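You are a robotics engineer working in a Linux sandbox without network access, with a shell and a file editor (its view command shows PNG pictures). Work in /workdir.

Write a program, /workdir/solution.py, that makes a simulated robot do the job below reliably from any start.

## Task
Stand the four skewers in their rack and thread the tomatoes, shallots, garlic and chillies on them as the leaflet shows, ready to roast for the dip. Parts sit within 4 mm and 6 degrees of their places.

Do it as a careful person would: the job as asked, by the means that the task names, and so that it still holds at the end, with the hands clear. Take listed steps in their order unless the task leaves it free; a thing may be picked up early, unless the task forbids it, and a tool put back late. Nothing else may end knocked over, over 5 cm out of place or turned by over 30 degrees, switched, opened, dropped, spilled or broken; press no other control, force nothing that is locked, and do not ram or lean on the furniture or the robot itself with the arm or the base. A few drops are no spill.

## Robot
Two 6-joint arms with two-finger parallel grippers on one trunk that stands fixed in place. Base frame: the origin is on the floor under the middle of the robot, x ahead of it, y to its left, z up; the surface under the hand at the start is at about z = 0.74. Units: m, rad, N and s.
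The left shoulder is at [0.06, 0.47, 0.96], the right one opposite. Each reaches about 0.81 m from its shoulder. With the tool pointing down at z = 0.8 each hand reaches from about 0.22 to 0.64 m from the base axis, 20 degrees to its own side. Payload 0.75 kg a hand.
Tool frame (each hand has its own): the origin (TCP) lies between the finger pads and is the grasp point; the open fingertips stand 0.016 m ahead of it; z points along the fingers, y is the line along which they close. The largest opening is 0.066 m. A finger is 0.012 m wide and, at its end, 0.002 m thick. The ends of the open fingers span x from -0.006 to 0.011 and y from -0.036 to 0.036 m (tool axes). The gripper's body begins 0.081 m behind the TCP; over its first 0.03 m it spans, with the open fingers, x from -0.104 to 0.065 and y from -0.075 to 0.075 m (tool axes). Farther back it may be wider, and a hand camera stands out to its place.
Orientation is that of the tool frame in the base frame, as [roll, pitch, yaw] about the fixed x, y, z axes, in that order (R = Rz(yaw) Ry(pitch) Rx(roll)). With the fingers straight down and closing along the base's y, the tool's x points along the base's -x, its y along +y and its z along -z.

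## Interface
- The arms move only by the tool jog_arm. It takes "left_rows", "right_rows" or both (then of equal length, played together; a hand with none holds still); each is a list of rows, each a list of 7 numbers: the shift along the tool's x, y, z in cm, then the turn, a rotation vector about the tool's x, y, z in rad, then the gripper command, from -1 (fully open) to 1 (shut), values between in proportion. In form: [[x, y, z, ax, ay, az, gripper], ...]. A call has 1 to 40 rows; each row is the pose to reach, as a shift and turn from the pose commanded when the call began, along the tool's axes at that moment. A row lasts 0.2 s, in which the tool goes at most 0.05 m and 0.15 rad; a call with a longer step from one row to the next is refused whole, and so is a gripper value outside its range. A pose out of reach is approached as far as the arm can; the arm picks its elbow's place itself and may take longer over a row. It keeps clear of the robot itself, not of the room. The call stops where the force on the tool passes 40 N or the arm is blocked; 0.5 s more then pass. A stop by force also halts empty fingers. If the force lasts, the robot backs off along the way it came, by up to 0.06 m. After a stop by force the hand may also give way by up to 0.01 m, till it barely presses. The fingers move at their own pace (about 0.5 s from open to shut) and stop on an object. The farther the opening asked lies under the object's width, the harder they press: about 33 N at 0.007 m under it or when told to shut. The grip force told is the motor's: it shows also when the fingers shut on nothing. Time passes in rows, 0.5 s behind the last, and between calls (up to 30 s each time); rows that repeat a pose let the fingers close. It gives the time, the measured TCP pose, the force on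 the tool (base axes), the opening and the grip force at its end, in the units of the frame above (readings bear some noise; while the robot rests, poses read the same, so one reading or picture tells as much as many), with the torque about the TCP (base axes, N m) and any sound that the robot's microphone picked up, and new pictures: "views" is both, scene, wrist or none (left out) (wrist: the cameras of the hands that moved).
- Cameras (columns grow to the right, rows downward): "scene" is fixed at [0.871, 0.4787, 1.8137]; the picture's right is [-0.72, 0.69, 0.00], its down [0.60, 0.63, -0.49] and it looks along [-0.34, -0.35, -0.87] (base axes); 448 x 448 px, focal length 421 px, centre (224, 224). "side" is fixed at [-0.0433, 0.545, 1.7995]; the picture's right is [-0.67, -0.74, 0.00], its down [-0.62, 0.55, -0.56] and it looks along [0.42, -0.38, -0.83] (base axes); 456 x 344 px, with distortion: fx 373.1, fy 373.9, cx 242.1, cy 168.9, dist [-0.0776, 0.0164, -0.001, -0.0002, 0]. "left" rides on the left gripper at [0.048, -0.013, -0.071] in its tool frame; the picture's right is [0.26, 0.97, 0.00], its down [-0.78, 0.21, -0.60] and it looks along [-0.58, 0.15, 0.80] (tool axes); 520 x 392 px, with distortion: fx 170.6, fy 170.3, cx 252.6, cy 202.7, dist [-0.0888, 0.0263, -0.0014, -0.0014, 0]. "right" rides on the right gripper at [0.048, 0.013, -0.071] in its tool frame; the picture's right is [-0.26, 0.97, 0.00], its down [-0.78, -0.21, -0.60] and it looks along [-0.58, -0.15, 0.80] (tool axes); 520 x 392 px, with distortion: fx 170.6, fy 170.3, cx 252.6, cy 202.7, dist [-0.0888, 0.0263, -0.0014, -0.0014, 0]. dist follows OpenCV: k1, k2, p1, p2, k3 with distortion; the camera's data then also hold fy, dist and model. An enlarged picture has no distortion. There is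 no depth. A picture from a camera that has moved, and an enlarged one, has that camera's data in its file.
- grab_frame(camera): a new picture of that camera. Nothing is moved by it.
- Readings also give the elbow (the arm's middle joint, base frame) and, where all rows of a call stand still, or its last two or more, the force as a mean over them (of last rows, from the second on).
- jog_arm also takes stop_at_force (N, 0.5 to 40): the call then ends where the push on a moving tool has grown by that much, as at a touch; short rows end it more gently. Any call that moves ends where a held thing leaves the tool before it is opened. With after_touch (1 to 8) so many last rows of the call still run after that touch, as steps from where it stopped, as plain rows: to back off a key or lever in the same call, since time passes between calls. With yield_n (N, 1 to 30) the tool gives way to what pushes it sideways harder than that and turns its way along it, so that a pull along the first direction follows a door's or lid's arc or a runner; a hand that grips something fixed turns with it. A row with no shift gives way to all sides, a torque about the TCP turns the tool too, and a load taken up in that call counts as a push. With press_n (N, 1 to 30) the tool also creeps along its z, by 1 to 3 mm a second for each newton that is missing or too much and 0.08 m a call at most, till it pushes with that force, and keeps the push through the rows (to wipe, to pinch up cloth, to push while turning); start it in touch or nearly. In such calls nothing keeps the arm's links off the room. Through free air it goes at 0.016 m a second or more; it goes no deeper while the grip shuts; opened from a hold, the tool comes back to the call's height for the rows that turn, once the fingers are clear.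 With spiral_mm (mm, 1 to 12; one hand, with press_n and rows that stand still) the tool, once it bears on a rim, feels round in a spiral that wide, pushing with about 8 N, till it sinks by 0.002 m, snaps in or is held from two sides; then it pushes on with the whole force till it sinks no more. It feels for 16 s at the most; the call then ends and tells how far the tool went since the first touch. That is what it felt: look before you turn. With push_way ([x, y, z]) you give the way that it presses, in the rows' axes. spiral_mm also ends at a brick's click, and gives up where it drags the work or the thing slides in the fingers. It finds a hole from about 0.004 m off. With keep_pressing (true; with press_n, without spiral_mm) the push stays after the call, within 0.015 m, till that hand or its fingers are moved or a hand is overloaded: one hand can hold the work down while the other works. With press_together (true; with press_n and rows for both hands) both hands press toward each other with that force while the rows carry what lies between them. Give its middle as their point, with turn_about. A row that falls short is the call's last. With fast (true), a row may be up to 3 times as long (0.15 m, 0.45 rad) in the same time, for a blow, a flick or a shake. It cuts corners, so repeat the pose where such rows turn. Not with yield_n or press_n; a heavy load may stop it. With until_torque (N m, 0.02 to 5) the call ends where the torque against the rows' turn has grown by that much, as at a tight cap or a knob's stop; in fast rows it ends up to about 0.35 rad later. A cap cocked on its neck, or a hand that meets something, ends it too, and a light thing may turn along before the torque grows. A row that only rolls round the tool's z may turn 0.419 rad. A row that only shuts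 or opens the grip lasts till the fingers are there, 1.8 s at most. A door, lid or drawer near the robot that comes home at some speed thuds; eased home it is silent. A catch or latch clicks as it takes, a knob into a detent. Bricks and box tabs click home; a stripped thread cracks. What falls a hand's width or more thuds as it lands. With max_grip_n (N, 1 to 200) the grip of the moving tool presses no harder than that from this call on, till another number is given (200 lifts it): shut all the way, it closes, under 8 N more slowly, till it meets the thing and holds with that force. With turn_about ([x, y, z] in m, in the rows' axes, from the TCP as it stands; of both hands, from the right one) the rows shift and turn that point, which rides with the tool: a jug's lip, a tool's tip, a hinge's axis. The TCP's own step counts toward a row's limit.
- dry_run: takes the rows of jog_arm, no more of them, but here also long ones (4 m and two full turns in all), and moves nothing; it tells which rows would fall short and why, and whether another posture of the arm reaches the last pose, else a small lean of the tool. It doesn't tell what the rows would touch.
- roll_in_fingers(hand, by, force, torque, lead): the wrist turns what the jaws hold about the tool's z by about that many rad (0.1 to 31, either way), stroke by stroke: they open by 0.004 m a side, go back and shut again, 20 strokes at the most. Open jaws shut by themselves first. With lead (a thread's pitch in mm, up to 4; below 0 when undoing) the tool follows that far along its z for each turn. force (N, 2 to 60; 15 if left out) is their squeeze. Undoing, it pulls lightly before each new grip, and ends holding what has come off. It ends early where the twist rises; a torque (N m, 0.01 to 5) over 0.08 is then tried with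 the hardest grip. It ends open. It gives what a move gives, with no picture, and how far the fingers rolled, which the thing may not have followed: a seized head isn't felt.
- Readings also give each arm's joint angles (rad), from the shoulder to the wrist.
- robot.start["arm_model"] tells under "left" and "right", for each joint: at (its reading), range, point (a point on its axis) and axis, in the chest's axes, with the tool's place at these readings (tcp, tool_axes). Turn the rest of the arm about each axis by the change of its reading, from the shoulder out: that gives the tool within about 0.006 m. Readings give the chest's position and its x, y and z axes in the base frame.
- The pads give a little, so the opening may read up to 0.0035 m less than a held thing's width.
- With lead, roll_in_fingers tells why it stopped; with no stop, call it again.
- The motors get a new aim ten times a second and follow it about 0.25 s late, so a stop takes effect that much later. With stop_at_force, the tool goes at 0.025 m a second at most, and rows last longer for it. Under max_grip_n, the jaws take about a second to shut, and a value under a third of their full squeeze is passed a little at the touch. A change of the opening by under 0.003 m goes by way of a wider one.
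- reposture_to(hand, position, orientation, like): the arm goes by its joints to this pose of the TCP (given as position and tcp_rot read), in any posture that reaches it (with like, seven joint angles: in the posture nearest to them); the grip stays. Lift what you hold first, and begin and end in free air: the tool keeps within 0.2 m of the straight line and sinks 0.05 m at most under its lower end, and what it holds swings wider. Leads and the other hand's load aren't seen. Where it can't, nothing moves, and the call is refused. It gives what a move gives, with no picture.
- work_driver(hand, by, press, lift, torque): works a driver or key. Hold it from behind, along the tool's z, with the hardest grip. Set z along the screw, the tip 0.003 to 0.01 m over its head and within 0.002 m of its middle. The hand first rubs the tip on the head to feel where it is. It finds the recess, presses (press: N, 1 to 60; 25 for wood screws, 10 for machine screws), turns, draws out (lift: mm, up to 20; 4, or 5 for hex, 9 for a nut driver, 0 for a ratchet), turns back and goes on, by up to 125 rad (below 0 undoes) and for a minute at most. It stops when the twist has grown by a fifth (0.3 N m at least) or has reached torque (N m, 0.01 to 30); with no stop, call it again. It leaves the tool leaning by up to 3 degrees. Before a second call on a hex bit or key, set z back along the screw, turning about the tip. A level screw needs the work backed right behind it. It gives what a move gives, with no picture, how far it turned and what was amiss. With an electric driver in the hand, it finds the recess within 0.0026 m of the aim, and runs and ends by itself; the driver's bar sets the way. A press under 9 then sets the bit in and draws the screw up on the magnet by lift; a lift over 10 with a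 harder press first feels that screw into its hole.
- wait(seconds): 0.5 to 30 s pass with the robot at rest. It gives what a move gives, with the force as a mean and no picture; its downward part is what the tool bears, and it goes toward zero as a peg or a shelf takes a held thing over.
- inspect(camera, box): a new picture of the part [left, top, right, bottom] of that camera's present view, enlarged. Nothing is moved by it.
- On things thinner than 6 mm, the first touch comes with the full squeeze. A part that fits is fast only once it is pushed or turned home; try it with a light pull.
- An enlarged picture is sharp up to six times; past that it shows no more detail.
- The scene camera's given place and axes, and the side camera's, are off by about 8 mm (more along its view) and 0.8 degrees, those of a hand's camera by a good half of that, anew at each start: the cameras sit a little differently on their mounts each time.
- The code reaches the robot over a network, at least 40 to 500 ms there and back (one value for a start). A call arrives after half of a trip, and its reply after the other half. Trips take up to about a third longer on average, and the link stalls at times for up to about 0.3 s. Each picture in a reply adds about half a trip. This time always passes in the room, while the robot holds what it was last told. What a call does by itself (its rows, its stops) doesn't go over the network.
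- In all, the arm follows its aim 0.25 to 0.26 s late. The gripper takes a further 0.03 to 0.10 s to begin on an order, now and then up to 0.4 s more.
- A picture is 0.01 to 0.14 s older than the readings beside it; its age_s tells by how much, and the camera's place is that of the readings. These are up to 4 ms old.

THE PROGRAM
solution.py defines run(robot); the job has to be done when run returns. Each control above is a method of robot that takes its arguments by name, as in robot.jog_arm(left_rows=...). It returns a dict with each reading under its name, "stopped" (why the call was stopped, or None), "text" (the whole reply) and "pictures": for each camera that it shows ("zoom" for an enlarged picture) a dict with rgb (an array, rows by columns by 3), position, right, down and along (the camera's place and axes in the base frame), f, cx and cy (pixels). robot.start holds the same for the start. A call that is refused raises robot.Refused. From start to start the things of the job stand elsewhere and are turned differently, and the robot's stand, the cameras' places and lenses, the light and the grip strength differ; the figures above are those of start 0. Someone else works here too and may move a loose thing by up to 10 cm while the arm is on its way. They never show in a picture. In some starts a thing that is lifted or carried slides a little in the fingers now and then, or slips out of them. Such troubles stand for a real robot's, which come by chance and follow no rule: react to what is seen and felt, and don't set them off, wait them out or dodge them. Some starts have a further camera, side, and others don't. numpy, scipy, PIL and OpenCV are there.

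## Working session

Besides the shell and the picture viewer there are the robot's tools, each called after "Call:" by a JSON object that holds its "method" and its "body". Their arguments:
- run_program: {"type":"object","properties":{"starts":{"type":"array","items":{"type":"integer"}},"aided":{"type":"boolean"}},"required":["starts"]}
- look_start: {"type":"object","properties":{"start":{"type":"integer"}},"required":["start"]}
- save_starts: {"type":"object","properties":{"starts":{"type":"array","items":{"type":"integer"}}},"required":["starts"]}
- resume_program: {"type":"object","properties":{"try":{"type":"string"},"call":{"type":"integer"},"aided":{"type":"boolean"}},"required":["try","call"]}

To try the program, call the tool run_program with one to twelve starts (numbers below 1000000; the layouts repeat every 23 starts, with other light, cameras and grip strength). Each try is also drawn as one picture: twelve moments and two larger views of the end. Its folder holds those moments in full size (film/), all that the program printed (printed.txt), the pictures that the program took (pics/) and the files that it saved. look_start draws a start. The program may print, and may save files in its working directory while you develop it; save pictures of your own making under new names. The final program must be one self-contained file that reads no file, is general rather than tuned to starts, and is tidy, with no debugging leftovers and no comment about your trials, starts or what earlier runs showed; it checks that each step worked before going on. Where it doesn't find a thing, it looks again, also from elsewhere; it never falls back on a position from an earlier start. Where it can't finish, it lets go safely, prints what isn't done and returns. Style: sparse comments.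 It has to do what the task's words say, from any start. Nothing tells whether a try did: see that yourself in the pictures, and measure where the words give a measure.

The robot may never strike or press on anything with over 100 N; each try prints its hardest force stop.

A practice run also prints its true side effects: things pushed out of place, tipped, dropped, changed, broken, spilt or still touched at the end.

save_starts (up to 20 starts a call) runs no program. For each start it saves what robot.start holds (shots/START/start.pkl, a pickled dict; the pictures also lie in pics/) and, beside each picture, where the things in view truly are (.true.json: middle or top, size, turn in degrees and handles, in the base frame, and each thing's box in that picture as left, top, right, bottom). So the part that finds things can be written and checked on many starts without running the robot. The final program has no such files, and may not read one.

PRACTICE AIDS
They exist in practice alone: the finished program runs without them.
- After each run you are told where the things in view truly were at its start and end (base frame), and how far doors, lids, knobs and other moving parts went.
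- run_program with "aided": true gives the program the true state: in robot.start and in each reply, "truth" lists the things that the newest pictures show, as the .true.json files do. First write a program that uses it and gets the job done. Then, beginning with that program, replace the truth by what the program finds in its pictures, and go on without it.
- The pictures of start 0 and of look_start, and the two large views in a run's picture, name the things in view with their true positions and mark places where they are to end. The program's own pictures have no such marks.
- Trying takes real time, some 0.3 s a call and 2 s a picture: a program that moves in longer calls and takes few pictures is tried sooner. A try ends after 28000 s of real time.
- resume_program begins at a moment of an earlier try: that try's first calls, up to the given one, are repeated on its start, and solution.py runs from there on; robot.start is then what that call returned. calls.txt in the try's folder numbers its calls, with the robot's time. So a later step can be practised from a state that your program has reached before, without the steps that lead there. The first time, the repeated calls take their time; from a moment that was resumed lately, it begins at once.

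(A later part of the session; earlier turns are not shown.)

```bash
cd /workdir && cat parts/70_plan.py
```

```text
AZIMUTHS, TILTS = rad(np.arange(0, 360, 10)), rad([-12, 0, 10, 20, 28, 35, 42, 50])
AZIMUTH, TILT = lattice(AZIMUTHS, TILTS).T
HOVER, LEAN = 0.045, rad(25)
Grips = namedtuple('Grips', 'pose width cost nudge high')
Grip = namedtuple('Grip', 'cost arm pose widest opening nudge high direct')
Goal = namedtuple('Goal', 'point yaw lift skewer')


def grips_of(thing, high=False):
    """Tool poses in a thing's own frame, the width that each grips, how poor a grip it is, and whether it
    is only fit to nudge the thing into line with the fingers. High grips stay above any rim beside it."""
    kind = thing.kind
    axes = tool_axes(AZIMUTH, TILT)
    height = kind.grip
    depth = min(kind.half - 0.0025, 0.009) / (np.cos(TILT) + np.abs(np.sin(TILT)))
    if high:
        height, depth = max(TABLE + RIM + 0.0008 - thing.point[2], 0.002) + thing.pinch, 0 * depth
    elif thing.tipped and kind.pointed:
        depth = 0.4 * depth
    pad = np.c_[0.003 + np.sign(TILT) * np.maximum(0.006 - depth, 0), 0 * depth, 0.016 - depth]
    point = height * UP - (axes @ pad[..., None])[..., 0]
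    along, across = kind.points @ heading(AZIMUTH).T, kind.points @ heading(AZIMUTH + np.pi / 2).T
    width = 2 * (np.abs(across) * (np.abs(along) < 0.013)).max(0)
    askew = np.abs(wrap(AZIMUTH, np.pi))
    cost = np.where(kind.pointed & (askew > rad(55)), np.inf, kind.fussy * np.sin(2 * askew) ** 2)
    if kind is SKEWER:
        cost += 0.6 * (TILT / rad(40)) ** 2 + 4 * ramp(TILT, rad(20), 0)
    else:
        cost += 1.5 * (TILT / rad(40)) ** 2 + 3 * ramp(TILT, rad(36), rad(50))
    grips = Grips(Pose(point, axes), width, cost, kind.pointed & (askew > rad(15)), high)
    return leaning_grips(thing, grips) if thing.tipped else grips


def leaning_grips(thing, grips):
    """Grips on a tipped vegetable: leaning towards the side that is to come up, or square to its flat faces."""
    own, side = thing.pose.axes, thing.next_up()
    lean = np.arccos(own[2] @ side)
    lean = np.clip(wrap(lean, np.pi / 2) if thing.kind.pointed else lean, -LEAN, LEAN) * (not grips.high)
    frame = expm(unit(np.cross(UP, own @ side)) * lean) @ rot(2, np.arctan2(own[1, 0], own[0, 0]))
    point, axes = carry((np.zeros(3), frame), grips.pose)
    corners = np.repeat(lattice([-0.003, 0.009], [-1, 1], [0.016])[None], len(TILT), 0)
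    corners[..., 1] *= grips.width[:, None] / 2 + 0.006
    sunk = (thing.kind.points @ own[2]).min() - point[:, 2] - (corners * axes[:, None, 2]).sum(-1).min(-1)
    point = point + axes[..., 2] * (np.maximum(sunk, 0) / np.minimum(axes[:, 2, 2], -0.3))[:, None]
    pose = carry((np.zeros(3), own.T), (point, axes))
    return grips._replace(pose=pose, cost=0.5 * grips.cost + 300 * np.maximum(sunk, 0))


def pick_from(pose, index):
    return Pose(pose[0][index], pose[1][index])


def effort(arm, pose, lift, opening, beads, shutting=False):
    """How hard it is to come down to each of these tool poses from that much higher."""
    spare = np.minimum(arm.spare(*pose), arm.spare(*lifted(pose, lift)))
    cost = np.where(spare > 0.15, 4 * ramp(spare, 1, 0.15) ** 2, np.inf)
    near = np.flatnonzero(spare > 0.15)
    pose, opening = pick_from(pose, near), np.broadcast_to(opening, len(spare))[near]
    gap = np.min([clearance(arm, lifted(pose, height), opening, beads, None, shutting) + 0.1 * height
                  for height in np.linspace(0, np.max(lift), int(np.max(lift) / 0.04) + 1)], 0)
    cost[near] += 2 * (np.maximum(0.012 - gap, 0) / 0.012) ** 2 + 15 * ramp(gap, 0.002, -0.002)
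    for posture in arm.shunned:
        cost[near] += 2 * np.exp(-(norm(arm.joints(*pose) - posture) / 0.35) ** 2)
    return cost


def pick_effort(scene, arm, thing, grips):
    """The effort of each grip on a thing where it is, and the opening to come down with."""
    beads = scene.obstacles([thing] + (scene.stack(thing.socket) if thing.socket is not None else []))
    if grips.high:
        beads = beads[beads[:, 2] + beads[:, 3] > TABLE + RIM + 0.0045]
    pose = carry(thing.pose, grips.pose)
    margins = np.array([0.005] if grips.high else [0.008] if thing.tipped else [0.018, 0.008])
    costs = [effort(arm, pose, HOVER, grips.width + margin, beads, True) + 0.008 / margin for margin in margins]
    return np.min(costs, 0) + grips.cost, grips.width + margins[np.argmin(costs, 0)]


def goal_yaws(kind, goal):
    return AZIMUTHS if not kind.period else goal.yaw + np.arange(0, 6, kind.period)


def shortfall(goal, pose):
    """How far above its goal a vegetable has to be let go for the skewer's tip to clear the palm."""
    if goal.skewer is None:
        return np.zeros(pose.point.shape[:-1])
    tip = goal.skewer.point + SKEWER.length * UP
    return np.maximum(((pose.point - tip) * pose.axes[..., 2]).sum(-1) - 0.074, 0) / -pose.axes[..., 2, 2]


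def goal_effort(scene, arm, thing, goal, pose, width):
    beads = scene.obstacles([thing] + (scene.stack(goal.skewer.socket) if goal.skewer else []))
    short = shortfall(goal, pose)
    return effort(arm, lifted(pose, short), goal.lift - short, width + 0.012, beads) + 50 * short


def put_effort(scene, arm, thing, goal):
    """The effort of bringing a thing to its goal with each grip."""
    grips = grips_of(thing)
    pose = carry(Pose(goal.point, rot(2, goal.yaw)), grips.pose)
    cost = goal_effort(scene, arm, thing, goal, pose, grips.width).reshape(len(AZIMUTHS), -1)
    turns = np.round((goal_yaws(thing.kind, goal) - goal.yaw) / AZIMUTHS[1]).astype(int)
    return np.min([np.roll(cost, -turn, 0) for turn in turns], 0).ravel()


def free_places(scene, arms, thing, keep_off=(), enough=0.04):
    """Places with room for a vegetable, those first that both arms reach."""
    kind, beads = thing.kind, scene.obstacles([thing])
    points = lattice(np.arange(scene.front + 0.02, 0.6, 0.02), np.arange(-0.3, 0.45, 0.02), [0.0])
    room = (norm(points[:, None, :2] - beads[:, :2]) - beads[:, 3]).min(-1) - kind.reach
    room = np.minimum(room, points[:, 0] - scene.front + 0.02)
    for place in [scene.rack, *keep_off]:
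        room = np.minimum(room, beyond(place, RACK_SIZE, points) - kind.reach - 0.01)
    far = np.max([norm((points - arm.base)[:, :2]) for arm in arms], 0)
    chosen = []
    for k in np.argsort(far - np.minimum(room / enough, 1) * enough ** 2 / 0.04):
        if room[k] > 0.012 and len(chosen) < 24 and all(norm(points[k] - p) > 0.035 for p in chosen):
            chosen.append(points[k])
    if not chosen:
        raise Trouble('no free place to lay a %s down' % kind.name)
    return chosen + scene.floor(np.array(chosen))[:, None] * UP


class Stops:
    """Free places to lay a vegetable down on its way, and the effort of each grip at each heading there."""

    def __init__(self, scene, arms, thing, keep_off=()):
        grips, beads = grips_of(thing), scene.obstacles([thing])
        self.points = free_places(scene, arms, thing, keep_off) + thing.kind.half * UP
        self.costs = {}
        for arm in arms:
            cost = np.array([effort(arm, Pose(point + grips.pose.point, grips.pose.axes), HOVER,
                                    grips.width.min() + 0.02, beads) for point in self.points])
            cost = cost.reshape(len(cost), len(AZIMUTHS), -1)
            turned = np.stack([np.roll(cost, -turn, 1) for turn in range(len(AZIMUTHS))], 1)
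            self.costs[arm] = turned.reshape(len(cost), len(AZIMUTHS), -1)


def onward(scene, arms, thing, goal, stops):
    """For each stop and heading, the effort of taking the thing up again and to its goal."""
    grips = grips_of(thing)
    extra = np.where(grips.nudge, np.inf, grips.cost)
    if goal is None:
        return np.minimum((stops.costs[arms[0]] + extra).min(-1), 5)
    return np.min([(stops.costs[arm] + extra + put_effort(scene, arm, thing, goal)).min(-1) for arm in arms], 0)


def choose_grip(scene, arms, thing, goal, keep_off=()):
    """The best grip on a thing: one that takes it straight to its goal, or to a stop, or that nudges it."""
    kind, loose = thing.kind, thing.socket is None
    options = []

    def offer(cost, nudge=False, direct=False):
        k = cost.argmin()
        widest = (grips.width.min() if kind.pointed and not nudge else grips.width[k]) + 0.0015
        options.append(Grip(cost[k], arm, pick_from(grips.pose, k), widest, openings[k], nudge, grips.high, direct))

    ways = [grips_of(thing, high) for high in {False, kind.pointed and loose}]
    picks = [(grips, arm, *pick_effort(scene, arm, thing, grips)) for grips in ways for arm in arms]
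    for grips, arm, cost, openings in picks:
        cost += 12 * (thing.hemmed and kind.pointed and not grips.high)
        firm = np.where(grips.nudge, np.inf, cost)
        offer(np.where(grips.nudge & loose, cost + 7 + 4 * grips.high, np.inf), nudge=True)
        if thing.tipped:
            offer(firm + 4 * grips.high)
        elif goal and not grips.high:
            offer(firm + put_effort(scene, arm, thing, goal), direct=True)
    if kind is not SKEWER and not thing.tipped and min(grip.cost for grip in options) > 5:
        stops = Stops(scene, arms, thing, keep_off)
        rest = onward(scene, arms, thing, goal, stops)[..., None]
        for grips, arm, cost, openings in picks:
            offer(np.where(grips.nudge, np.inf, cost) + (stops.costs[arm] + rest).min((0, 1)) + 4 + 2 * grips.high)
    best = min(options, key=lambda grip: grip.cost)
    if not np.isfinite(best.cost):
        raise Trouble('no way to bring a %s to its place' % kind.name)
    return best


def choose_stop(scene, arms, arm, goal, keep_off=()):
    """Where to lay down what the arm holds."""
    thing = arm.load
    stops = Stops(scene, arms, thing, keep_off)
    rest = onward(scene, arms, thing, goal, stops)
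    places = Pose(np.repeat(stops.points, len(AZIMUTHS), 0), np.tile(rot(2, AZIMUTHS), (len(stops.points), 1, 1)))
    cost = effort(arm, carry(places, invert(arm.hold)), HOVER, arm.width + 0.016, scene.obstacles([thing]))
    best = np.argmin(cost + np.minimum(rest, 100).ravel())
    if not np.isfinite(cost[best]):
        raise Trouble('no place in reach to lay a %s down' % thing.kind.name)
    return Goal(places.point[best], yaw_of(places.axes[best]), HOVER, None)


def choose_righting(scene, arms, arm, side, keep_off=()):
    """The tool pose that lays the load down in the open with that side as far up as may be."""
    thing = arm.load
    tilt, lean = rad(lattice(np.arange(-35, 46, 5), np.arange(-54, 55, 6))).T
    own = tool_axes(0.0, tilt, lean) @ arm.hold.axes
    miss = np.arccos(np.clip(own[:, 2] @ side, -1, 1))
    cost = 12 * miss + 2 * (tilt ** 2 + lean ** 2) + 8 * thing.kind.pointed * np.abs(own[:, 2, 0])
    best = np.argsort(cost)[[0, 1, 2, 4, 8, 16, 32]]
    places = free_places(scene, arms, thing, keep_off, 0.08)[::2]
    k, azimuth, place = lattice(best, np.arange(0, len(AZIMUTHS), 2), np.arange(len(places))).T
    axes = rot(2, AZIMUTHS[azimuth]) @ own[k]
    lowest = np.r_[thing.kind.points, moved(np.concatenate(fingers(arm.width)[::2]), invert(arm.hold))]
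    points = places[place] - (axes[:, 2] @ lowest.T).min(-1)[:, None] * UP
    poses = carry((points, axes), invert(arm.hold))
    cost = cost[k] + 0.1 * place + effort(arm, poses, HOVER, arm.width + 0.01, scene.obstacles([thing]))
    if not np.isfinite(cost.min()):
        raise Trouble('no place in reach to set a %s upright' % thing.kind.name)
    note('  righting', np.degrees([tilt, lean, miss])[:, k[cost.argmin()]], points[cost.argmin()], cost.min())  # dev
    return pick_from(poses, cost.argmin())


def rack_efforts(scene, arms, points, yaws):
    """How awkward the sockets of racks at these places are for threading (left) and for skewers (right)."""
    sockets = points[:, None] * [1, 1, 0] + SOCKETS[:, :1] * heading(yaws)[:, None]
    left, right = arms
    outward = np.arctan2(*(sockets - right.base)[..., 1::-1].transpose(2, 0, 1))
    along = (yaws + TIP_ANGLE if scene.mounted() else tip_heading(yaws))[:, None] + 0 * outward
    total = 0
    for arm, azimuth, tilts, heights in ((left, along, (0, 10, 20, 28, 35), (0.87, 0.945)),
                                         (right, outward, (20, 28, 35, 42, 50), (0.825, 0.875))):
        costs = []
        for tilt in tilts:
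            axes = tool_axes(azimuth, rad(tilt))
            spare = np.min([arm.spare(sockets + z * UP, axes) for z in heights], 0)
            beyond_reach = np.maximum(norm(sockets + heights[1] * UP - HAND * axes[..., 2] - arm.base) - 0.6, 0)
            costs.append(8 * ramp(spare, 1.1, 0.3) ** 2 + 150 * beyond_reach + 1.2 * ((tilt - tilts[0]) / 30) ** 2)
        total = total + np.min(costs, 0).sum(-1)
    return total


Drag = namedtuple('Drag', 'cost arm grip way blocking')


def dragged(rack, arms, shifts, steps=10):
    """The ways of a rack drawn by points that far along it; it trails like a cart."""
    grips = rack.point + arms[:, None] * heading(rack.yaw)
    yaws = [np.full(len(arms), rack.yaw)]
    for _ in range(steps):
        across = (shifts * heading(yaws[-1] + np.pi / 2)).sum(-1) / steps
        yaws.append(yaws[-1] + across * arms / (arms ** 2 + 0.08 ** 2))
    yaws = np.array(yaws).T
    grips = grips[:, None] + shifts[:, None] * np.linspace(0, 1, steps + 1)[:, None]
    return grips - arms[:, None, None] * heading(yaws), yaws


def rack_grip(scene, arms, along, way):
    """The best grip on that socket for drawing the rack that way."""
    axes = tool_axes(AZIMUTH, TILT)
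    grips = Pose([along, 0, SOCKET_TOP - 0.008] - axes @ [0.003, 0, 0.008], axes)
    beads = scene.obstacles([t for t in scene.loose(*KINDS) if beyond(way[0], RACK_SIZE, t.point) > 0.06]
                            + scene.mounted(), rack=False)
    aboard = [moved(t.kind.beads, t.pose) for t in scene.mounted()]
    ends = [carry(upright(place), grips) for place in way[::5]]
    pull = unit(ends[-1].point - ends[0].point)
    cost = (TILT / rad(40)) ** 2 + 1.5 * (1 - (ends[1].axes[..., 1] * pull).sum(-1) ** 2)
    costs = [cost + np.max([effort(arm, end, HOVER, 0.05, np.concatenate([beads] + aboard * (end is ends[0])))
                            for end in ends], 0) for arm in arms]
    side, index = np.unravel_index(np.argmin(costs), np.shape(costs))
    return costs[side][index], arms[side], pick_from(grips, index)


def choose_drag(scene, arms):
    """The drag that best brings the rack into both arms' reach, or None if it stands well."""
    rack = scene.rack
    along, x, y = lattice(SOCKETS[:, 0], *[np.arange(-0.18, 0.181, 0.015)] * 2).T
    points, yaws = dragged(rack, along, np.c_[x, y, 0 * x])
    edge = rim(RACK_SIZE, 0, 0, 0)[::4, :3]
    outlines = points[:, ::2, None] + edge @ rot(2, -yaws[:, ::2])
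    room = np.minimum(scene.over_trays(outlines), outlines[..., 0] - scene.front + 0.03).min(-1)
    free = np.flatnonzero(room[:, 1:].min(-1) > min(room[0, 0] - 0.001, 0.012))
    costs = rack_efforts(scene, arms, points[free, -1], yaws[free, -1]) + 8 * np.hypot(x, y)[free] + 3
    loose = scene.loose(*KINDS)
    spots = np.array([t.point for t in loose]).reshape(-1, 3)
    local = ((spots - points[free, :, None]) @ rot(2, yaws[free]))
    hit = outside(local, RACK_SIZE).min(1) < np.array([t.kind.reach + 0.008 for t in loose])
    costs += 1.5 * hit.sum(-1)
    as_is = rack_efforts(scene, arms, rack.point[None], np.array([rack.yaw]))[0]
    best = Drag(as_is - 6 * bool(scene.mounted()), None, None, None, None)
    for k in np.argsort(costs)[:60]:
        if costs[k] < best.cost:
            way = [Place(*place) for place in zip(points[free[k]], yaws[free[k]])]
            cost, arm, grip = rack_grip(scene, arms, along[free[k]], way)
            if costs[k] + cost < best.cost:
                best = Drag(costs[k] + cost, arm, grip, way, [t for t, h in zip(loose, hit[k]) if h])
    note('  drag cost', best.cost)  # dev
    return best if best.arm else None


def vantage(scene, arm, point, height, near, insistence, sights):
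    """A tool pose at that height that views a point along one of the sights, not far from the joint angles near."""
    axes = tool_axes(*lattice(AZIMUTHS, rad([-45, -32, -20, -10, 0, 15, 30, 45])).T)
    eye, sight = axes @ arm.eye()[0], axes @ unit(np.array([-0.14, 0, 1]))
    pose = Pose(point - eye - sight * (point[2] - height - eye[:, 2:]) / sight[:, 2:], axes)
    cost = (effort(arm, pose, 0, WIDEST, scene.obstacles([arm.load]))
            + insistence * (1 - (sight @ np.transpose(sights)).max(-1)) + 0.5 * norm(arm.joints(*pose) - near))
    if not np.isfinite(cost.min()):
        raise Trouble('a place is out of sight of the %s hand' % arm.side)
    return pick_from(pose, cost.argmin())


def asides(arm, pose):
    """Two poses in reach beside this one, from which the load does not hide what is under it."""
    ahead = np.arctan2(-pose.axes[0, 1], pose.axes[1, 1])
    radius, turn = lattice([0.035, 0.024], rad(np.arange(-90, 91, 30))).T
    points = pose.point + radius[:, None] * heading(ahead + turn) + 0.004 * UP
    spare = arm.spare(points, pose.axes)
    good = points[spare >= min(max(arm.spare(*pose) - 0.15, 0.1), 0.85, np.sort(spare)[-2])]
    pair = np.unravel_index(norm(good - good[:, None]).argmax(), (len(good), len(good)))
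    return [Pose(good[k], pose.axes) for k in pair]


def raised(arm, pose, height, spare=1):
    """The pose taken up to that height, and drawn in as far as the arm's reach asks."""
    point = pose.point + max(height - pose.point[2], 0) * UP
    inward = unit((arm.base - point + HAND * pose.axes[:, 2]) * [1, 1, 0])
    points = point + np.arange(0, 0.15, 0.005)[:, None] * inward
    spare = np.minimum(arm.spare(points, pose.axes), min(arm.spare(*pose), spare) - 1e-6)
    return Pose(points[spare.argmax()], pose.axes)


def route(scene, arm, goal, opening):
    """A clear joint path: up, across and down."""
    start = arm.pose()
    beads = scene.obstacles([arm.load])
    load = moved(arm.load.kind.beads, arm.hold) if arm.load else None
    best = -np.inf, None
    for height in (0, 0.85, 0.9, 0.95, 0.99, 1.03, 1.08):
        up, down = (arm.line(*raised(arm, end, height), start=end) for end in (start, goal))
        a, b = up[-1], down[-1]
        across = np.linspace(a, b, int(max(np.abs(b - a) / [0.06, 0.06, 0.06, 0.12, 0.12, 0.12])) + 2)
        path = np.clip(np.r_[up[1:], across, down[-2::-1]], JOINT_MIN, JOINT_MAX)
        poses = arm.pose(np.r_[[arm.q], path])
        gaps = clearance(arm, poses, opening, beads, load)
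        wanted = np.min([gaps[k] + 0.25 * norm(poses.point - poses.point[k]) for k in (0, -1)], 0)
        dip = poses.point[:, 2].min() - min(start.point[2], goal.point[2], 0.85) + 0.005
        margin = min((gaps - np.minimum(wanted, 0.025)).min() + 0.002, dip)
        if margin > best[0]:
            best = margin, path
        if margin > 0:
            break
    return best[1]
```

```bash
cd /workdir && sed -n 1,470p parts/80_job.py
```

```text
# x, y, z, azimuth, tilt, lean
SURVEY = {
    'left': [(0.33, 0.42, 1.05, 0, 5, 0), (0.28, 0.54, 0.99, 10, -15, 0), (0.42, 0.55, 0.98, 25, 15, 15),
             (0.66, 0.62, 0.97, 20, 20, 0), (0.68, 0.45, 0.97, -10, 25, 0), (0.56, 0.47, 0.97, -20, 5, -15),
             (0.58, 0.30, 0.99, 20, 0, 0), (0.46, 0.30, 0.90, -75, 20, 0), (0.36, 0.28, 0.92, 40, 25, -10),
             (0.30, 0.16, 1.0, -10, -5, 20), (0.40, 0.06, 1.0, -60, 0, 0), (0.55, 0.12, 1.02, -25, 25, -15),
             (0.47, 0.17, 0.97, 70, 0, -15), (0.30, 0.03, 1.05, -100, 15, 0), (0.36, 0.2, 1.1, -30, 10, 0)],
    'right': [(0.33, -0.42, 1.05, 0, 5, 0), (0.28, -0.34, 0.99, 0, -15, 0), (0.42, -0.55, 1.0, 30, 15, -15),
              (0.66, -0.40, 1.01, -10, 25, 0), (0.56, -0.42, 1.02, 20, 5, 15), (0.56, -0.25, 1.03, 70, 10, 0),
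              (0.36, -0.28, 1.0, -10, 15, 15), (0.30, -0.16, 1.0, 10, -5, -20), (0.40, -0.06, 1.0, 70, 0, 0),
              (0.52, -0.05, 1.02, 45, 30, 15), (0.33, 0.04, 0.97, 100, 20, 0), (0.41, 0.09, 1.0, 60, 35, -10),
              (0.28, 0.0, 0.93, 20, 15, 20), (0.36, -0.1, 1.1, 40, 15, 0)]}


Errand = namedtuple('Errand', 'socket limit keep_off side')
UPRIGHT = np.cos(rad(7))
MOST_STEPS, MOST_MISHAPS, MOST_FETCHES = 250, 25, 14


def survey_pose(x, y, z, *angles):
    return Pose(np.array([x, y, z]), tool_axes(*rad(angles)))


def parking(arm):
    return Pose(np.array([0.25, arm.base[1], 1.08]), tool_axes(0.0, 0.0))


def tip_of(skewer):
    return skewer.point + SKEWER.length * skewer.pose.axes[:, 2]


def turn_between(first, second):
    return norm(logm(first.T @ second))


class Cook:
    """The two arms, and what they can see and do."""

    def __init__(self, robot):
        self.arms = [Arm(robot, side) for side in ('left', 'right')]
        self.scene = self.active = None
        self.safe_height = 0.0
        self.rack_seen = self.scene_seen = True

    # Moving about

    def travel(self, arm, pose, opening=None):
        if self.active not in (None, arm):
            self.park(self.active)
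        self.active, self.safe_height = arm, pose.point[2]
        if opening is not None:
            arm.opening = min(opening, WIDEST)
        if self.scene:
            arm.follow(route(self.scene, arm, pose, max(arm.opening, arm.width)))
        else:
            arm.follow(np.linspace(arm.q, arm.joints(*pose), 4)[1:])

    def park(self, arm):
        self.travel(arm, parking(arm))
        self.active = None

    def rise(self, arm):
        arm.move(*raised(arm, arm.pose(), max(self.safe_height, arm.pose().point[2] + 0.005), 0.15), step=0.015)

    def release(self, arm):
        arm.holds(None, None)
        arm.set_opening(arm.width + 0.014)
        self.rise(arm)

    def look_from_above(self, arm, point, height, near=None, insistence=8, sights=(-UP,)):
        pose = vantage(self.scene, arm, point, height, arm.joints(*near) if near else arm.q, insistence, sights)
        self.travel(arm, pose, None if arm.load else WIDEST)

    # Taking stock

    def tour(self, arm, lowest, shift):
        views, close = [], []
        for k, pose in enumerate(SURVEY[arm.side]):
            pose = survey_pose(*pose)
            self.travel(arm, raised(arm, Pose(pose.point + shift, pose.axes), lowest), None if arm.load else WIDEST)
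            views.append(arm.look())
            if k % 4 == 0 and not self.scene:
                close.append(arm.look(carry(arm.pose(), (FINGERTIP, np.eye(3))).point, 0.08))
        return views, close

    def survey(self, shift):
        """Calibrates the arms and finds everything."""
        for arm in self.arms:
            arm.resync()
        self.park(self.arms[1])
        views, tips = {}, {}
        for arm in self.arms:
            views[arm], close = self.tour(arm, 0, shift)
            arm.white, tips[arm] = grey_point(views[arm]), fingertips(close)
        groups = calibrate(self.arms, views, tips)
        places = adjust(self.arms, groups, tips)
        views = sum(views.values(), [])
        scene = Scene(views)
        adjust(self.arms, groups, tips, [scene.resting_height(g[0].kind, p) for g, p in zip(groups, places)])
        for view in views:
            view.place()
        self.scene = scene
        self.take_stock(views)
        note('survey', len(groups), [len(t) for t in tips.values()])  # dev
        LOG.append(('cal', [a.errors.copy() for a in self.arms], [(t.kind.name, t.pose) for t in scene.things], scene.rack))  # dev

    def take_stock(self, views=None):
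        """Finds the rack and all loose things afresh."""
        scene = self.scene
        shift = 0.025 * heading(self.arms[0].reply['clock'])
        views = views or [view for arm in self.arms for view in self.tour(arm, 0.98, shift)[0]]
        scene.find_fixtures(views)
        scene.things = scene.mounted() + [arm.load for arm in self.arms if arm.load]
        seen = [s for view in views for s in self.strays(view, KINDS)]
        found = []
        for group in cluster(seen, np.array([ground(s) for s in seen]), 0.015, 1):
            point = np.median([ground(s) for s in group[:4]], 0)
            result = fit_piece([s.view for s in group[:4]], group[0].kind, point, None, [0.003] * 3 + [0.01] * 3)
            found.append((result.score * min(len(group), 4), Thing(group[0].kind, *result[:2])))
        for slot in moved(SLOTS, upright(scene.holder)) + PLATE * UP:
            near = sorted(views, key=lambda view: norm(view.point - slot))[:4]
            result = fit(near, SKEWER.parts[:2], slot, np.eye(3), [0.003, 0.003, 0.001, 0.01, 0.01, 1e-4])
            note('  slot', result.scores)  # dev
            found.append((result.scores[1], Thing(SKEWER, *result[:2])))
        for evidence, thing in sorted(found, key=lambda pair: -pair[0]):
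            wanted = sum(t.kind is thing.kind for t in scene.things) < len(SOCKETS)
            if wanted and evidence > 0.55 and all(norm(t.point - thing.point) > 0.014 for t in scene.things):
                scene.things.append(thing)
        self.rack_seen = self.scene_seen = True
        note('stock', [len(scene.loose(k)) for k in (SKEWER, *KINDS)], np.array(sorted(e for e, _ in found)))  # dev

    def strays(self, view, kinds, sought=None):
        """Sightings that no known thing accounts for."""
        known = [t for t in self.scene.things if not t.lost and t is not sought and t.kind is not SKEWER]
        return [s for s in sightings(view, kinds)
                if all(norm(np.cross((t.point - view.point) @ view.axes, s.ray))
                       > t.kind.reach * (0.7 if t.socket is None else 1.2)
                       for t in known if t.kind.colour is s.kind.colour or t.socket is not None)]

    def nearest_arm(self, point):
        return min(self.arms, key=lambda arm: norm(arm.base - point) - 0.1 * (arm is self.active) + bool(arm.load))

    def search(self, thing):
        """Looks round the place where a thing was last."""
        if thing.socket is not None and thing.sought < 2:
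            thing.sought += 1
            self.search_rack()
            return self.review(self.active, thing.socket)
        self.scene_seen, thing.socket = False, None
        if thing.kind is SKEWER:
            return
        last = thing.point * [1, 1, 0] + TABLE * UP
        arm = self.nearest_arm(last)
        for height in (0.96, 1.04):
            self.look_from_above(arm, last, height)
            seen = [ground(s) for s in self.strays(arm.look(), [thing.kind])]
            if seen:
                thing.pose = Pose(min(seen, key=lambda point: norm(point - last)), np.eye(3))
                thing.lost, thing.tipped, self.scene_seen = False, False, True
                note('found', thing.kind.name, thing.point)  # dev
                return

    def search_rack(self):
        self.scene_seen = False
        arm = self.active or self.nearest_arm(self.scene.rack.point)
        views = []
        for end in self.scene.sockets()[[0, -1]]:
            self.look_from_above(arm, end, 1.01, insistence=3)
            views.append(arm.look())
        best = self.fit_rack(views, self.scene.rack)
        if best.score < 0.7:
            point, yaw = find_rack(views)
            best = max((self.fit_rack(views, Place(point + shift * heading(yaw), yaw))
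                        for shift in np.arange(-3, 4) * 0.015), key=lambda f: f.score)
        self.scene.shift_rack(Place(best.point, yaw_of(best.axes)))
        self.spot_rack(views)
        self.rack_seen = self.scene_seen = True

    # Measuring

    def masked(self, view, hulls):
        arm = view.arm
        return view.without(hulls + (arm.load.hulls(carry(view.tool, arm.hold)) if arm.load else []))

    def fit_rack(self, views, place):
        scene = self.scene
        motion = carry(upright(place), invert(upright(scene.rack)))
        aboard = [hull for t in scene.mounted() for hull in t.hulls(carry(motion, t.pose))]
        views = [self.masked(view, aboard) for view in views]
        parts, fits = [RACK_PLATE] + RACK_RINGS, []
        for first, sigma in (([RACK_PLATE], [0.005, 0.005, 0.0007, 0.002, 0.002, 0.05]),
                             (parts, [0.004, 0.004, 0.003, 0.002, 0.002, 0.02])):
            if not fits or fits[0].score < 0.78:
                rough = fit(views, first, *upright(place), sigma)
                fits.append(fit(views, parts, *rough[:2], [0.002, 0.002, 0.001, 0.004, 0.004, 0.007], 4))
        return max(fits, key=lambda f: f.score)

    def spot_rack(self, views):
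        """Measures the rack; it has to be about where it was."""
        result = self.fit_rack(views, self.scene.rack)
        trace('rack', result, upright(self.scene.rack))  # dev
        if result.score < 0.5 or result.count < 30:
            self.rack_seen = False
            raise Trouble('the rack is not where it was')
        self.scene.shift_rack(Place(result.point, yaw_of(result.axes)))

    def rack_view(self, arm, socket):
        return arm.look((self.scene.sockets()[socket] + self.scene.rack.point) / 2, 0.26)

    def check_rack(self, arm, socket, near):
        """Measures the rack from a safe height, on the way to a pose."""
        self.look_from_above(arm, self.scene.sockets()[socket], 1.0 if arm.load else 0.97, near, 0)
        self.spot_rack([self.rack_view(arm, socket)])

    def fit_loose(self, views, thing, point):
        kind = thing.kind
        height = thing.socket is None and self.scene.resting_height(kind, point)
        loose = [0.0007, 0.01, 0.01] if height else [0.002, 0.1, 0.1]
        point = np.r_[point[:2], height or point[2]]
        result = fit_piece(views, kind, point, None, [0.003, 0.003, *loose, 1e-4, 0.015])
        return fit(views, kind.parts, *result[:2], [0.001, 0.001, *loose, 0.1 if kind.period else 1e-4, 0.015])

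    def spot(self, arm, thing):
        """Measures a loose vegetable from above and, if it does not seem to stand upright, from the side too."""
        kind, view = thing.kind, self.close_up(arm, thing)
        result = self.fit_loose([view], thing, thing.point)
        near = [ground(s) for s in self.strays(view, [kind], thing)]
        if result.score < 0.8:
            result = max([result] + [self.fit_loose([view], thing, point) for point in near], key=lambda f: f.score)
        if result.scores[0] < 0.8 or result.scores[1] < 0.7 or result.axes[2, 2] < UPRIGHT:
            point = min(near, key=lambda point: norm(point - result.point), default=result.point)
            if near or result.score > 0.45:
                around = yaw_of(result.axes) + rad([90, 270] if kind.pointed else np.arange(0, 360, 30))
                self.look_from_above(arm, point, point[2] + 0.06, None, 20, unit(heading(around) - UP))
                views = [view, arm.look(point, 2 * kind.reach + 0.04)]
                tipped = fit_tipped(views, kind, point)
                result = fit(views, kind.parts, *result[:2], [0.001] * 3 + [0.01, 0.01, 0.05, 0.01])
                trace('tipped ' + kind.name, tipped, result)  # dev
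                result = tipped if tipped.score > result.score + 0.02 else result
        thing.tipped = result.axes[2, 2] < UPRIGHT
        turn = yaw_of(result.axes) - yaw_of(thing.pose.axes)
        turn = 0 if thing.tipped else wrap(turn, kind.period or 1e-9) - turn
        self.accept(thing, result._replace(axes=result.axes @ rot(2, turn)))

    def still_there(self, arm, thing):
        return fit([self.close_up(arm, thing)], thing.kind.parts, *thing.pose, [0.0015] * 3 + [0.01] * 3).score > 0.85

    def respot(self, view, thing):
        """Measures a thing again just before it is gripped, as this posture has it."""
        if thing.kind is SKEWER:
            if thing.socket is not None:
                return self.spot_skewer([view], thing.socket)
            sigma = [0.003, 0.003, 0.001, 0.02, 0.02, 1e-4]
        else:
            sigma = [0.0015, 0.0015, 0.001, 0.005, 0.005, 0.02 if thing.kind.pointed else 1e-4, 0.015]
        self.accept(thing, fit([view], thing.kind.parts, *thing.pose, sigma, 4))

    def accept(self, thing, result):
        trace('spot ' + thing.kind.name, result, thing.pose)  # dev
        if result.score < 0.65 or result.count < 25:
            thing.lost = True
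            raise Trouble('a %s is not where it was' % thing.kind.name)
        thing.pose = Pose(*result[:2])
        audit(thing)  # dev

    def close_up(self, arm, thing):
        if thing.kind is SKEWER:
            return arm.look(thing.point + 0.07 * UP, 0.17)
        return arm.look(thing.point, 2 * thing.kind.reach + 0.04)

    def spot_grasp(self, arm):
        """Measures the load while it still rests, when its height tells how far it is from the camera."""
        thing, kind = arm.load, arm.load.kind
        views = [self.close_up(arm, thing)]
        sigma = [0.0012, 0.0012, 0.0005, 0.04, 0.04, 0.08 if kind.pointed else 1e-4, 0.025]
        turns = [0, -wrap(np.arctan2(*arm.hold.axes[1, :2]), np.pi)][:1 + kind.pointed]
        result = max((fit(views, kind.held(arm.hold), thing.point, thing.pose.axes @ rot(2, turn), sigma)
                      for turn in turns), key=lambda f: f.score)
        trace('grasp ' + kind.name, result, thing.pose)  # dev
        if result.score < (0.5 if thing.tipped else 0.65):
            arm.holds(None, None)
            raise Trouble('the %s moved as it was gripped' % kind.name)
        thing.size = result.size
        arm.holds(thing, carry(invert(arm.pose()), result[:2]))
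        audit(thing)  # dev

    def spot_load(self, arm):
        """Measures how the load sits in the fingers; returns how far that has changed."""
        thing, kind, hold = arm.load, arm.load.kind, arm.hold
        if kind is SKEWER:
            view = arm.look(thing.point + 0.04 * UP, 0.13)
            sigma = [0.001, 0.001, 0.001, 0.02, 0.07, 1e-4, 0.005]
        else:
            view = self.close_up(arm, thing)
            sigma = [0.001, 0.0007, 0.001, 0.04, 0.07, 0.04, 0.006]
        views, parts = [view.in_tool()], kind.held(hold)
        result = fit(views, parts, *hold, sigma, 3, kind.grip * UP, thing.size)
        for widen in (3, 6):
            if result.score < 0.85 or min(result.scores[:3]) < 0.65:
                wide = fit(views, parts, *hold, np.multiply(sigma, [widen, 1, widen, 2, widen, 2, 1]), 5,
                           kind.grip * UP, thing.size)
                result = wide if wide.score > result.score + 0.05 else result
        if not kind.pointed:
            result = result._replace(axes=result.axes @ rot(2, -logm(hold.axes.T @ result.axes)[2]))
        trace('load ' + kind.name, result, hold)  # dev
        if result.score < 0.68 or result.count < 15:
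            return np.inf
        arm.holds(thing, Pose(*result[:2]))
        audit(thing)  # dev
        return norm(result.point - hold.point) + 0.015 * turn_between(result.axes, hold.axes)

    def guard_shift(self, arm):
        """How far the guard of a held skewer has moved; its handle may be hidden."""
        view = arm.look(arm.load.point + SKEWER.guard * UP, 0.08).in_tool()
        result = fit([view], SKEWER.parts[1:2], *arm.hold, [0.0015] * 3 + [0.01] * 3)
        trace('load guard skewer', result, arm.hold)  # dev
        return norm(result.point - arm.hold.point) if result.score > 0.45 else np.inf

    def check_pierced(self, arm, skewer):
        """Checks that the skewer comes out of the load's hole."""
        piece = arm.load
        top, end = piece.kind.half, tip_of(skewer)[2] - piece.point[2]
        view = arm.look(piece.point + min(end, top + 0.03) / 2 * UP, 0.07)
        sigma = [0.0008, 0.0008, 0.002, 0.03, 0.03, 1e-4]
        result = fit([view], [shaft(top, end)], piece.point, np.eye(3), sigma, 4, top * UP)
        trace('pierced skewer', result, (piece.point, np.eye(3)))  # dev
        if result.score < 0.3 and result.count > 10:
            raise Trouble('the skewer did not go through the ' + piece.kind.name)

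    def spot_skewer(self, views, socket):
        """Measures the bare part of a skewer in the rack; returns where its foot is."""
        skewer, *pieces = self.scene.stack(socket)
        views = [self.masked(view, []) for view in views]
        covered = SKEWER.guard + sum(2 * piece.kind.half for piece in pieces)
        parts = [shaft(covered + 0.002, SKEWER.length)] if pieces else SKEWER.parts[1:]
        foot = self.scene.sockets()[socket]
        result = fit(views, parts, foot, np.eye(3), [0.002, 0.002, 0.0012, 0.01, 0.01, 1e-4], 4)
        leaning = fit(views, parts, foot, np.eye(3), [0.002, 0.002, 0.0012, 0.045, 0.045, 1e-4], 5)
        result = leaning if leaning.score > result.score + 0.05 else result
        trace('skewer', result, (foot, np.eye(3)))  # dev
        if result.score < 0.6 or result.count < 10:
            self.rack_seen = False
            raise Trouble('a skewer is not seen in its socket')
        skewer.pose = Pose(*result[:2])
        audit(skewer)  # dev
        return tip_of(skewer) - SKEWER.length * UP if result.axes[2, 2] > np.cos(rad(1.5)) else skewer.point

    def review(self, arm, socket):
        """Checks that the topmost thing of a socket sits as the leaflet shows."""
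        *below, top = self.scene.stack(socket)
        kind = top.kind
        middle = top.point + 0.1 * UP * (kind is SKEWER)
        self.look_from_above(arm, middle, 0.95, insistence=8 if below else 0)
        views = [arm.look(middle, 2 * kind.reach + 0.04 if below else 0.16)]
        self.spot_rack([self.rack_view(arm, socket)])
        top.lost = True
        if not below:
            self.spot_skewer(views, socket)
            top.lost = False
            return
        goal = self.goal(kind, socket)
        yaw = goal.yaw + wrap(yaw_of(top.pose.axes) - goal.yaw, kind.period or 2 * np.pi)
        sigma = [0.002, 0.002, 0.0012, 0.02, 0.02, 0.1 if kind.period else 1e-4, 0.015]
        result = fit(views, kind.parts, goal.point, rot(2, yaw), sigma)
        if result.score < 0.8:
            wide = fit_piece(views, kind, goal.point, None, [0.005, 0.005, 0.002, 0.04, 0.04, 1e-4, 0.015])
            result = max(result, fit(views, kind.parts, *wide[:2], sigma), key=lambda f: f.score)
        trace('on ' + kind.name, result, upright((goal.point, yaw)))  # dev
        if result.score < 0.55:
            raise Trouble('a %s is not on its skewer' % kind.name)
        top.pose, top.lost = Pose(*result[:2]), False
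        audit(top)  # dev
        turn = wrap(yaw_of(result.axes) - goal.yaw, kind.period or 1e-9)
        top.askew = norm(result.point - goal.point) > 0.0033 or abs(turn) > rad(3.5)
        note('  review', kind.name, (result.point - goal.point) * 1000, np.degrees(turn), top.askew)  # dev

    # Handling

    def goal(self, kind, socket, foot=None):
        foot = self.scene.sockets()[socket] if foot is None else foot
        if kind is SKEWER:
            return Goal(foot, 0.0, HOVER, None)
        below = SKEWER.guard + sum(2 * other.half for other in KINDS[:KINDS.index(kind)])
        return Goal(foot + (below + kind.half) * UP, self.scene.rack.yaw + TIP_ANGLE,
                    SKEWER.length + 0.014 - below, self.scene.stack(socket)[0])

    def approach(self, arm, thing, grip, opening):
        """Brings the open hand over a thing and measures it; False if it lies otherwise than planned."""
        planned, tipped = thing.pose, thing.tipped
        lift = HOVER if thing.socket is None else self.goal(thing.kind, thing.socket).lift
        if thing.socket is not None:
            self.check_rack(arm, thing.socket, lifted(carry(planned, grip), lift))
        elif thing.kind is not SKEWER:
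            self.look_from_above(arm, thing.point, thing.point[2] + 0.07, lifted(carry(planned, grip), lift))
            if not thing.tipped or not self.still_there(arm, thing):
                self.spot(arm, thing)
        if (norm(thing.point - planned.point) > 0.006 or turn_between(thing.pose.axes, planned.axes) > rad(10)
                or thing.tipped != tipped):
            return False
        self.travel(arm, lifted(carry(thing.pose, grip), lift), opening + 0.02)
        self.respot(self.close_up(arm, thing), thing)
        return True

    def take(self, thing, grip):
        """Grips a thing and lifts it, or nudges it into line; True if it is held."""
        kind, arm = thing.kind, grip.arm
        if not self.approach(arm, thing, grip.pose, grip.opening):
            return False
        pose = carry(thing.pose, grip.pose)
        arm.opening = min(grip.opening, WIDEST)
        arm.move(*lifted(pose, kind.half + 0.015))
        arm.settle(lifted(pose, kind.half + 0.015), 0.0015, 0.006, tries=3)
        left = arm.lower(pose, 0.0006 if grip.high else 0.0012)
        if left > 0.004:
            thing.hemmed = True
            raise Trouble('the fingers did not get down to the ' + kind.name)
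        arm.set_opening(0, max_grip_n=kind.squeeze)
        note('  shut', left * 1000, arm.width * 1000, grip.widest * 1000, (arm.pose().point - pose.point) * 1000)  # dev
        if arm.width > grip.widest:
            thing.hemmed = True
            thing.pinch += 0.001 * grip.high
            raise Trouble('the fingers caught something beside the ' + kind.name)
        if arm.width < kind.thinnest:
            thing.pinch -= 0.001 * grip.high
            raise Trouble('the fingers missed the ' + kind.name)
        if grip.nudge:
            askew = np.arctan2(*pose.axes[1::-1, 1]) - np.arctan2(*thing.pose.axes[1::-1, 0]) - np.pi / 2
            thing.pose = Pose(thing.point, rot(2, wrap(askew, np.pi)) @ thing.pose.axes)
            self.release(arm)
            return False
        point, axes = carry(invert(arm.pose()), thing.pose)
        arm.holds(thing, Pose(point - [0, (point + kind.grip * axes[:, 2])[1], 0], axes))
        if kind is not SKEWER:
            self.spot_grasp(arm)
        if thing.socket is None or kind is SKEWER:
            self.rise(arm)
            thing.socket, thing.hemmed = None, False
        else:
            arm.move(*lifted(arm.pose(), 0.004))
        return True

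    def tool_for(self, arm, point, yaw):
        return carry(upright((point, yaw)), invert(arm.hold))

    def easiest_yaw(self, arm, goal):
        yaws = goal_yaws(arm.load.kind, goal)
        costs = goal_effort(self.scene, arm, arm.load, goal, self.tool_for(arm, goal.point, yaws), arm.width)
        return yaws[costs.argmin()], costs.min()

    def lay_down(self, arm, goal):
        self.travel(arm, lifted(self.tool_for(arm, goal.point, goal.yaw), HOVER))
        doubt = 0.004 * np.isinf(self.spot_load(arm))
        arm.lower(self.tool_for(arm, goal.point + doubt * UP, goal.yaw))
        self.release(arm)

    def set_upright(self, arm, side, keep_off):
        """Lays the load down turned so far that it stands, or topples, with that side up."""
        thing = arm.load
        pose = choose_righting(self.scene, self.arms, arm, side, keep_off)
        self.travel(arm, lifted(pose, HOVER))
        arm.lower(lifted(pose, 0.0005))
        arm.holds(None, None)
        falling = np.cross(thing.pose.axes @ side, UP)
        thing.pose = Pose(thing.point, expm(falling) @ thing.pose.axes)
        # The lower finger stays on the table as the hand opens; the upper one draws the top over.
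        start, width, away = arm.pose().point, arm.width, np.cross(falling, UP)
        steps = [(0.0036, 0), (0.0036, 0.012), (0.009, 0.022)] if thing.kind.pointed else [(0.008, 0)]
        for wider, back in steps:
```

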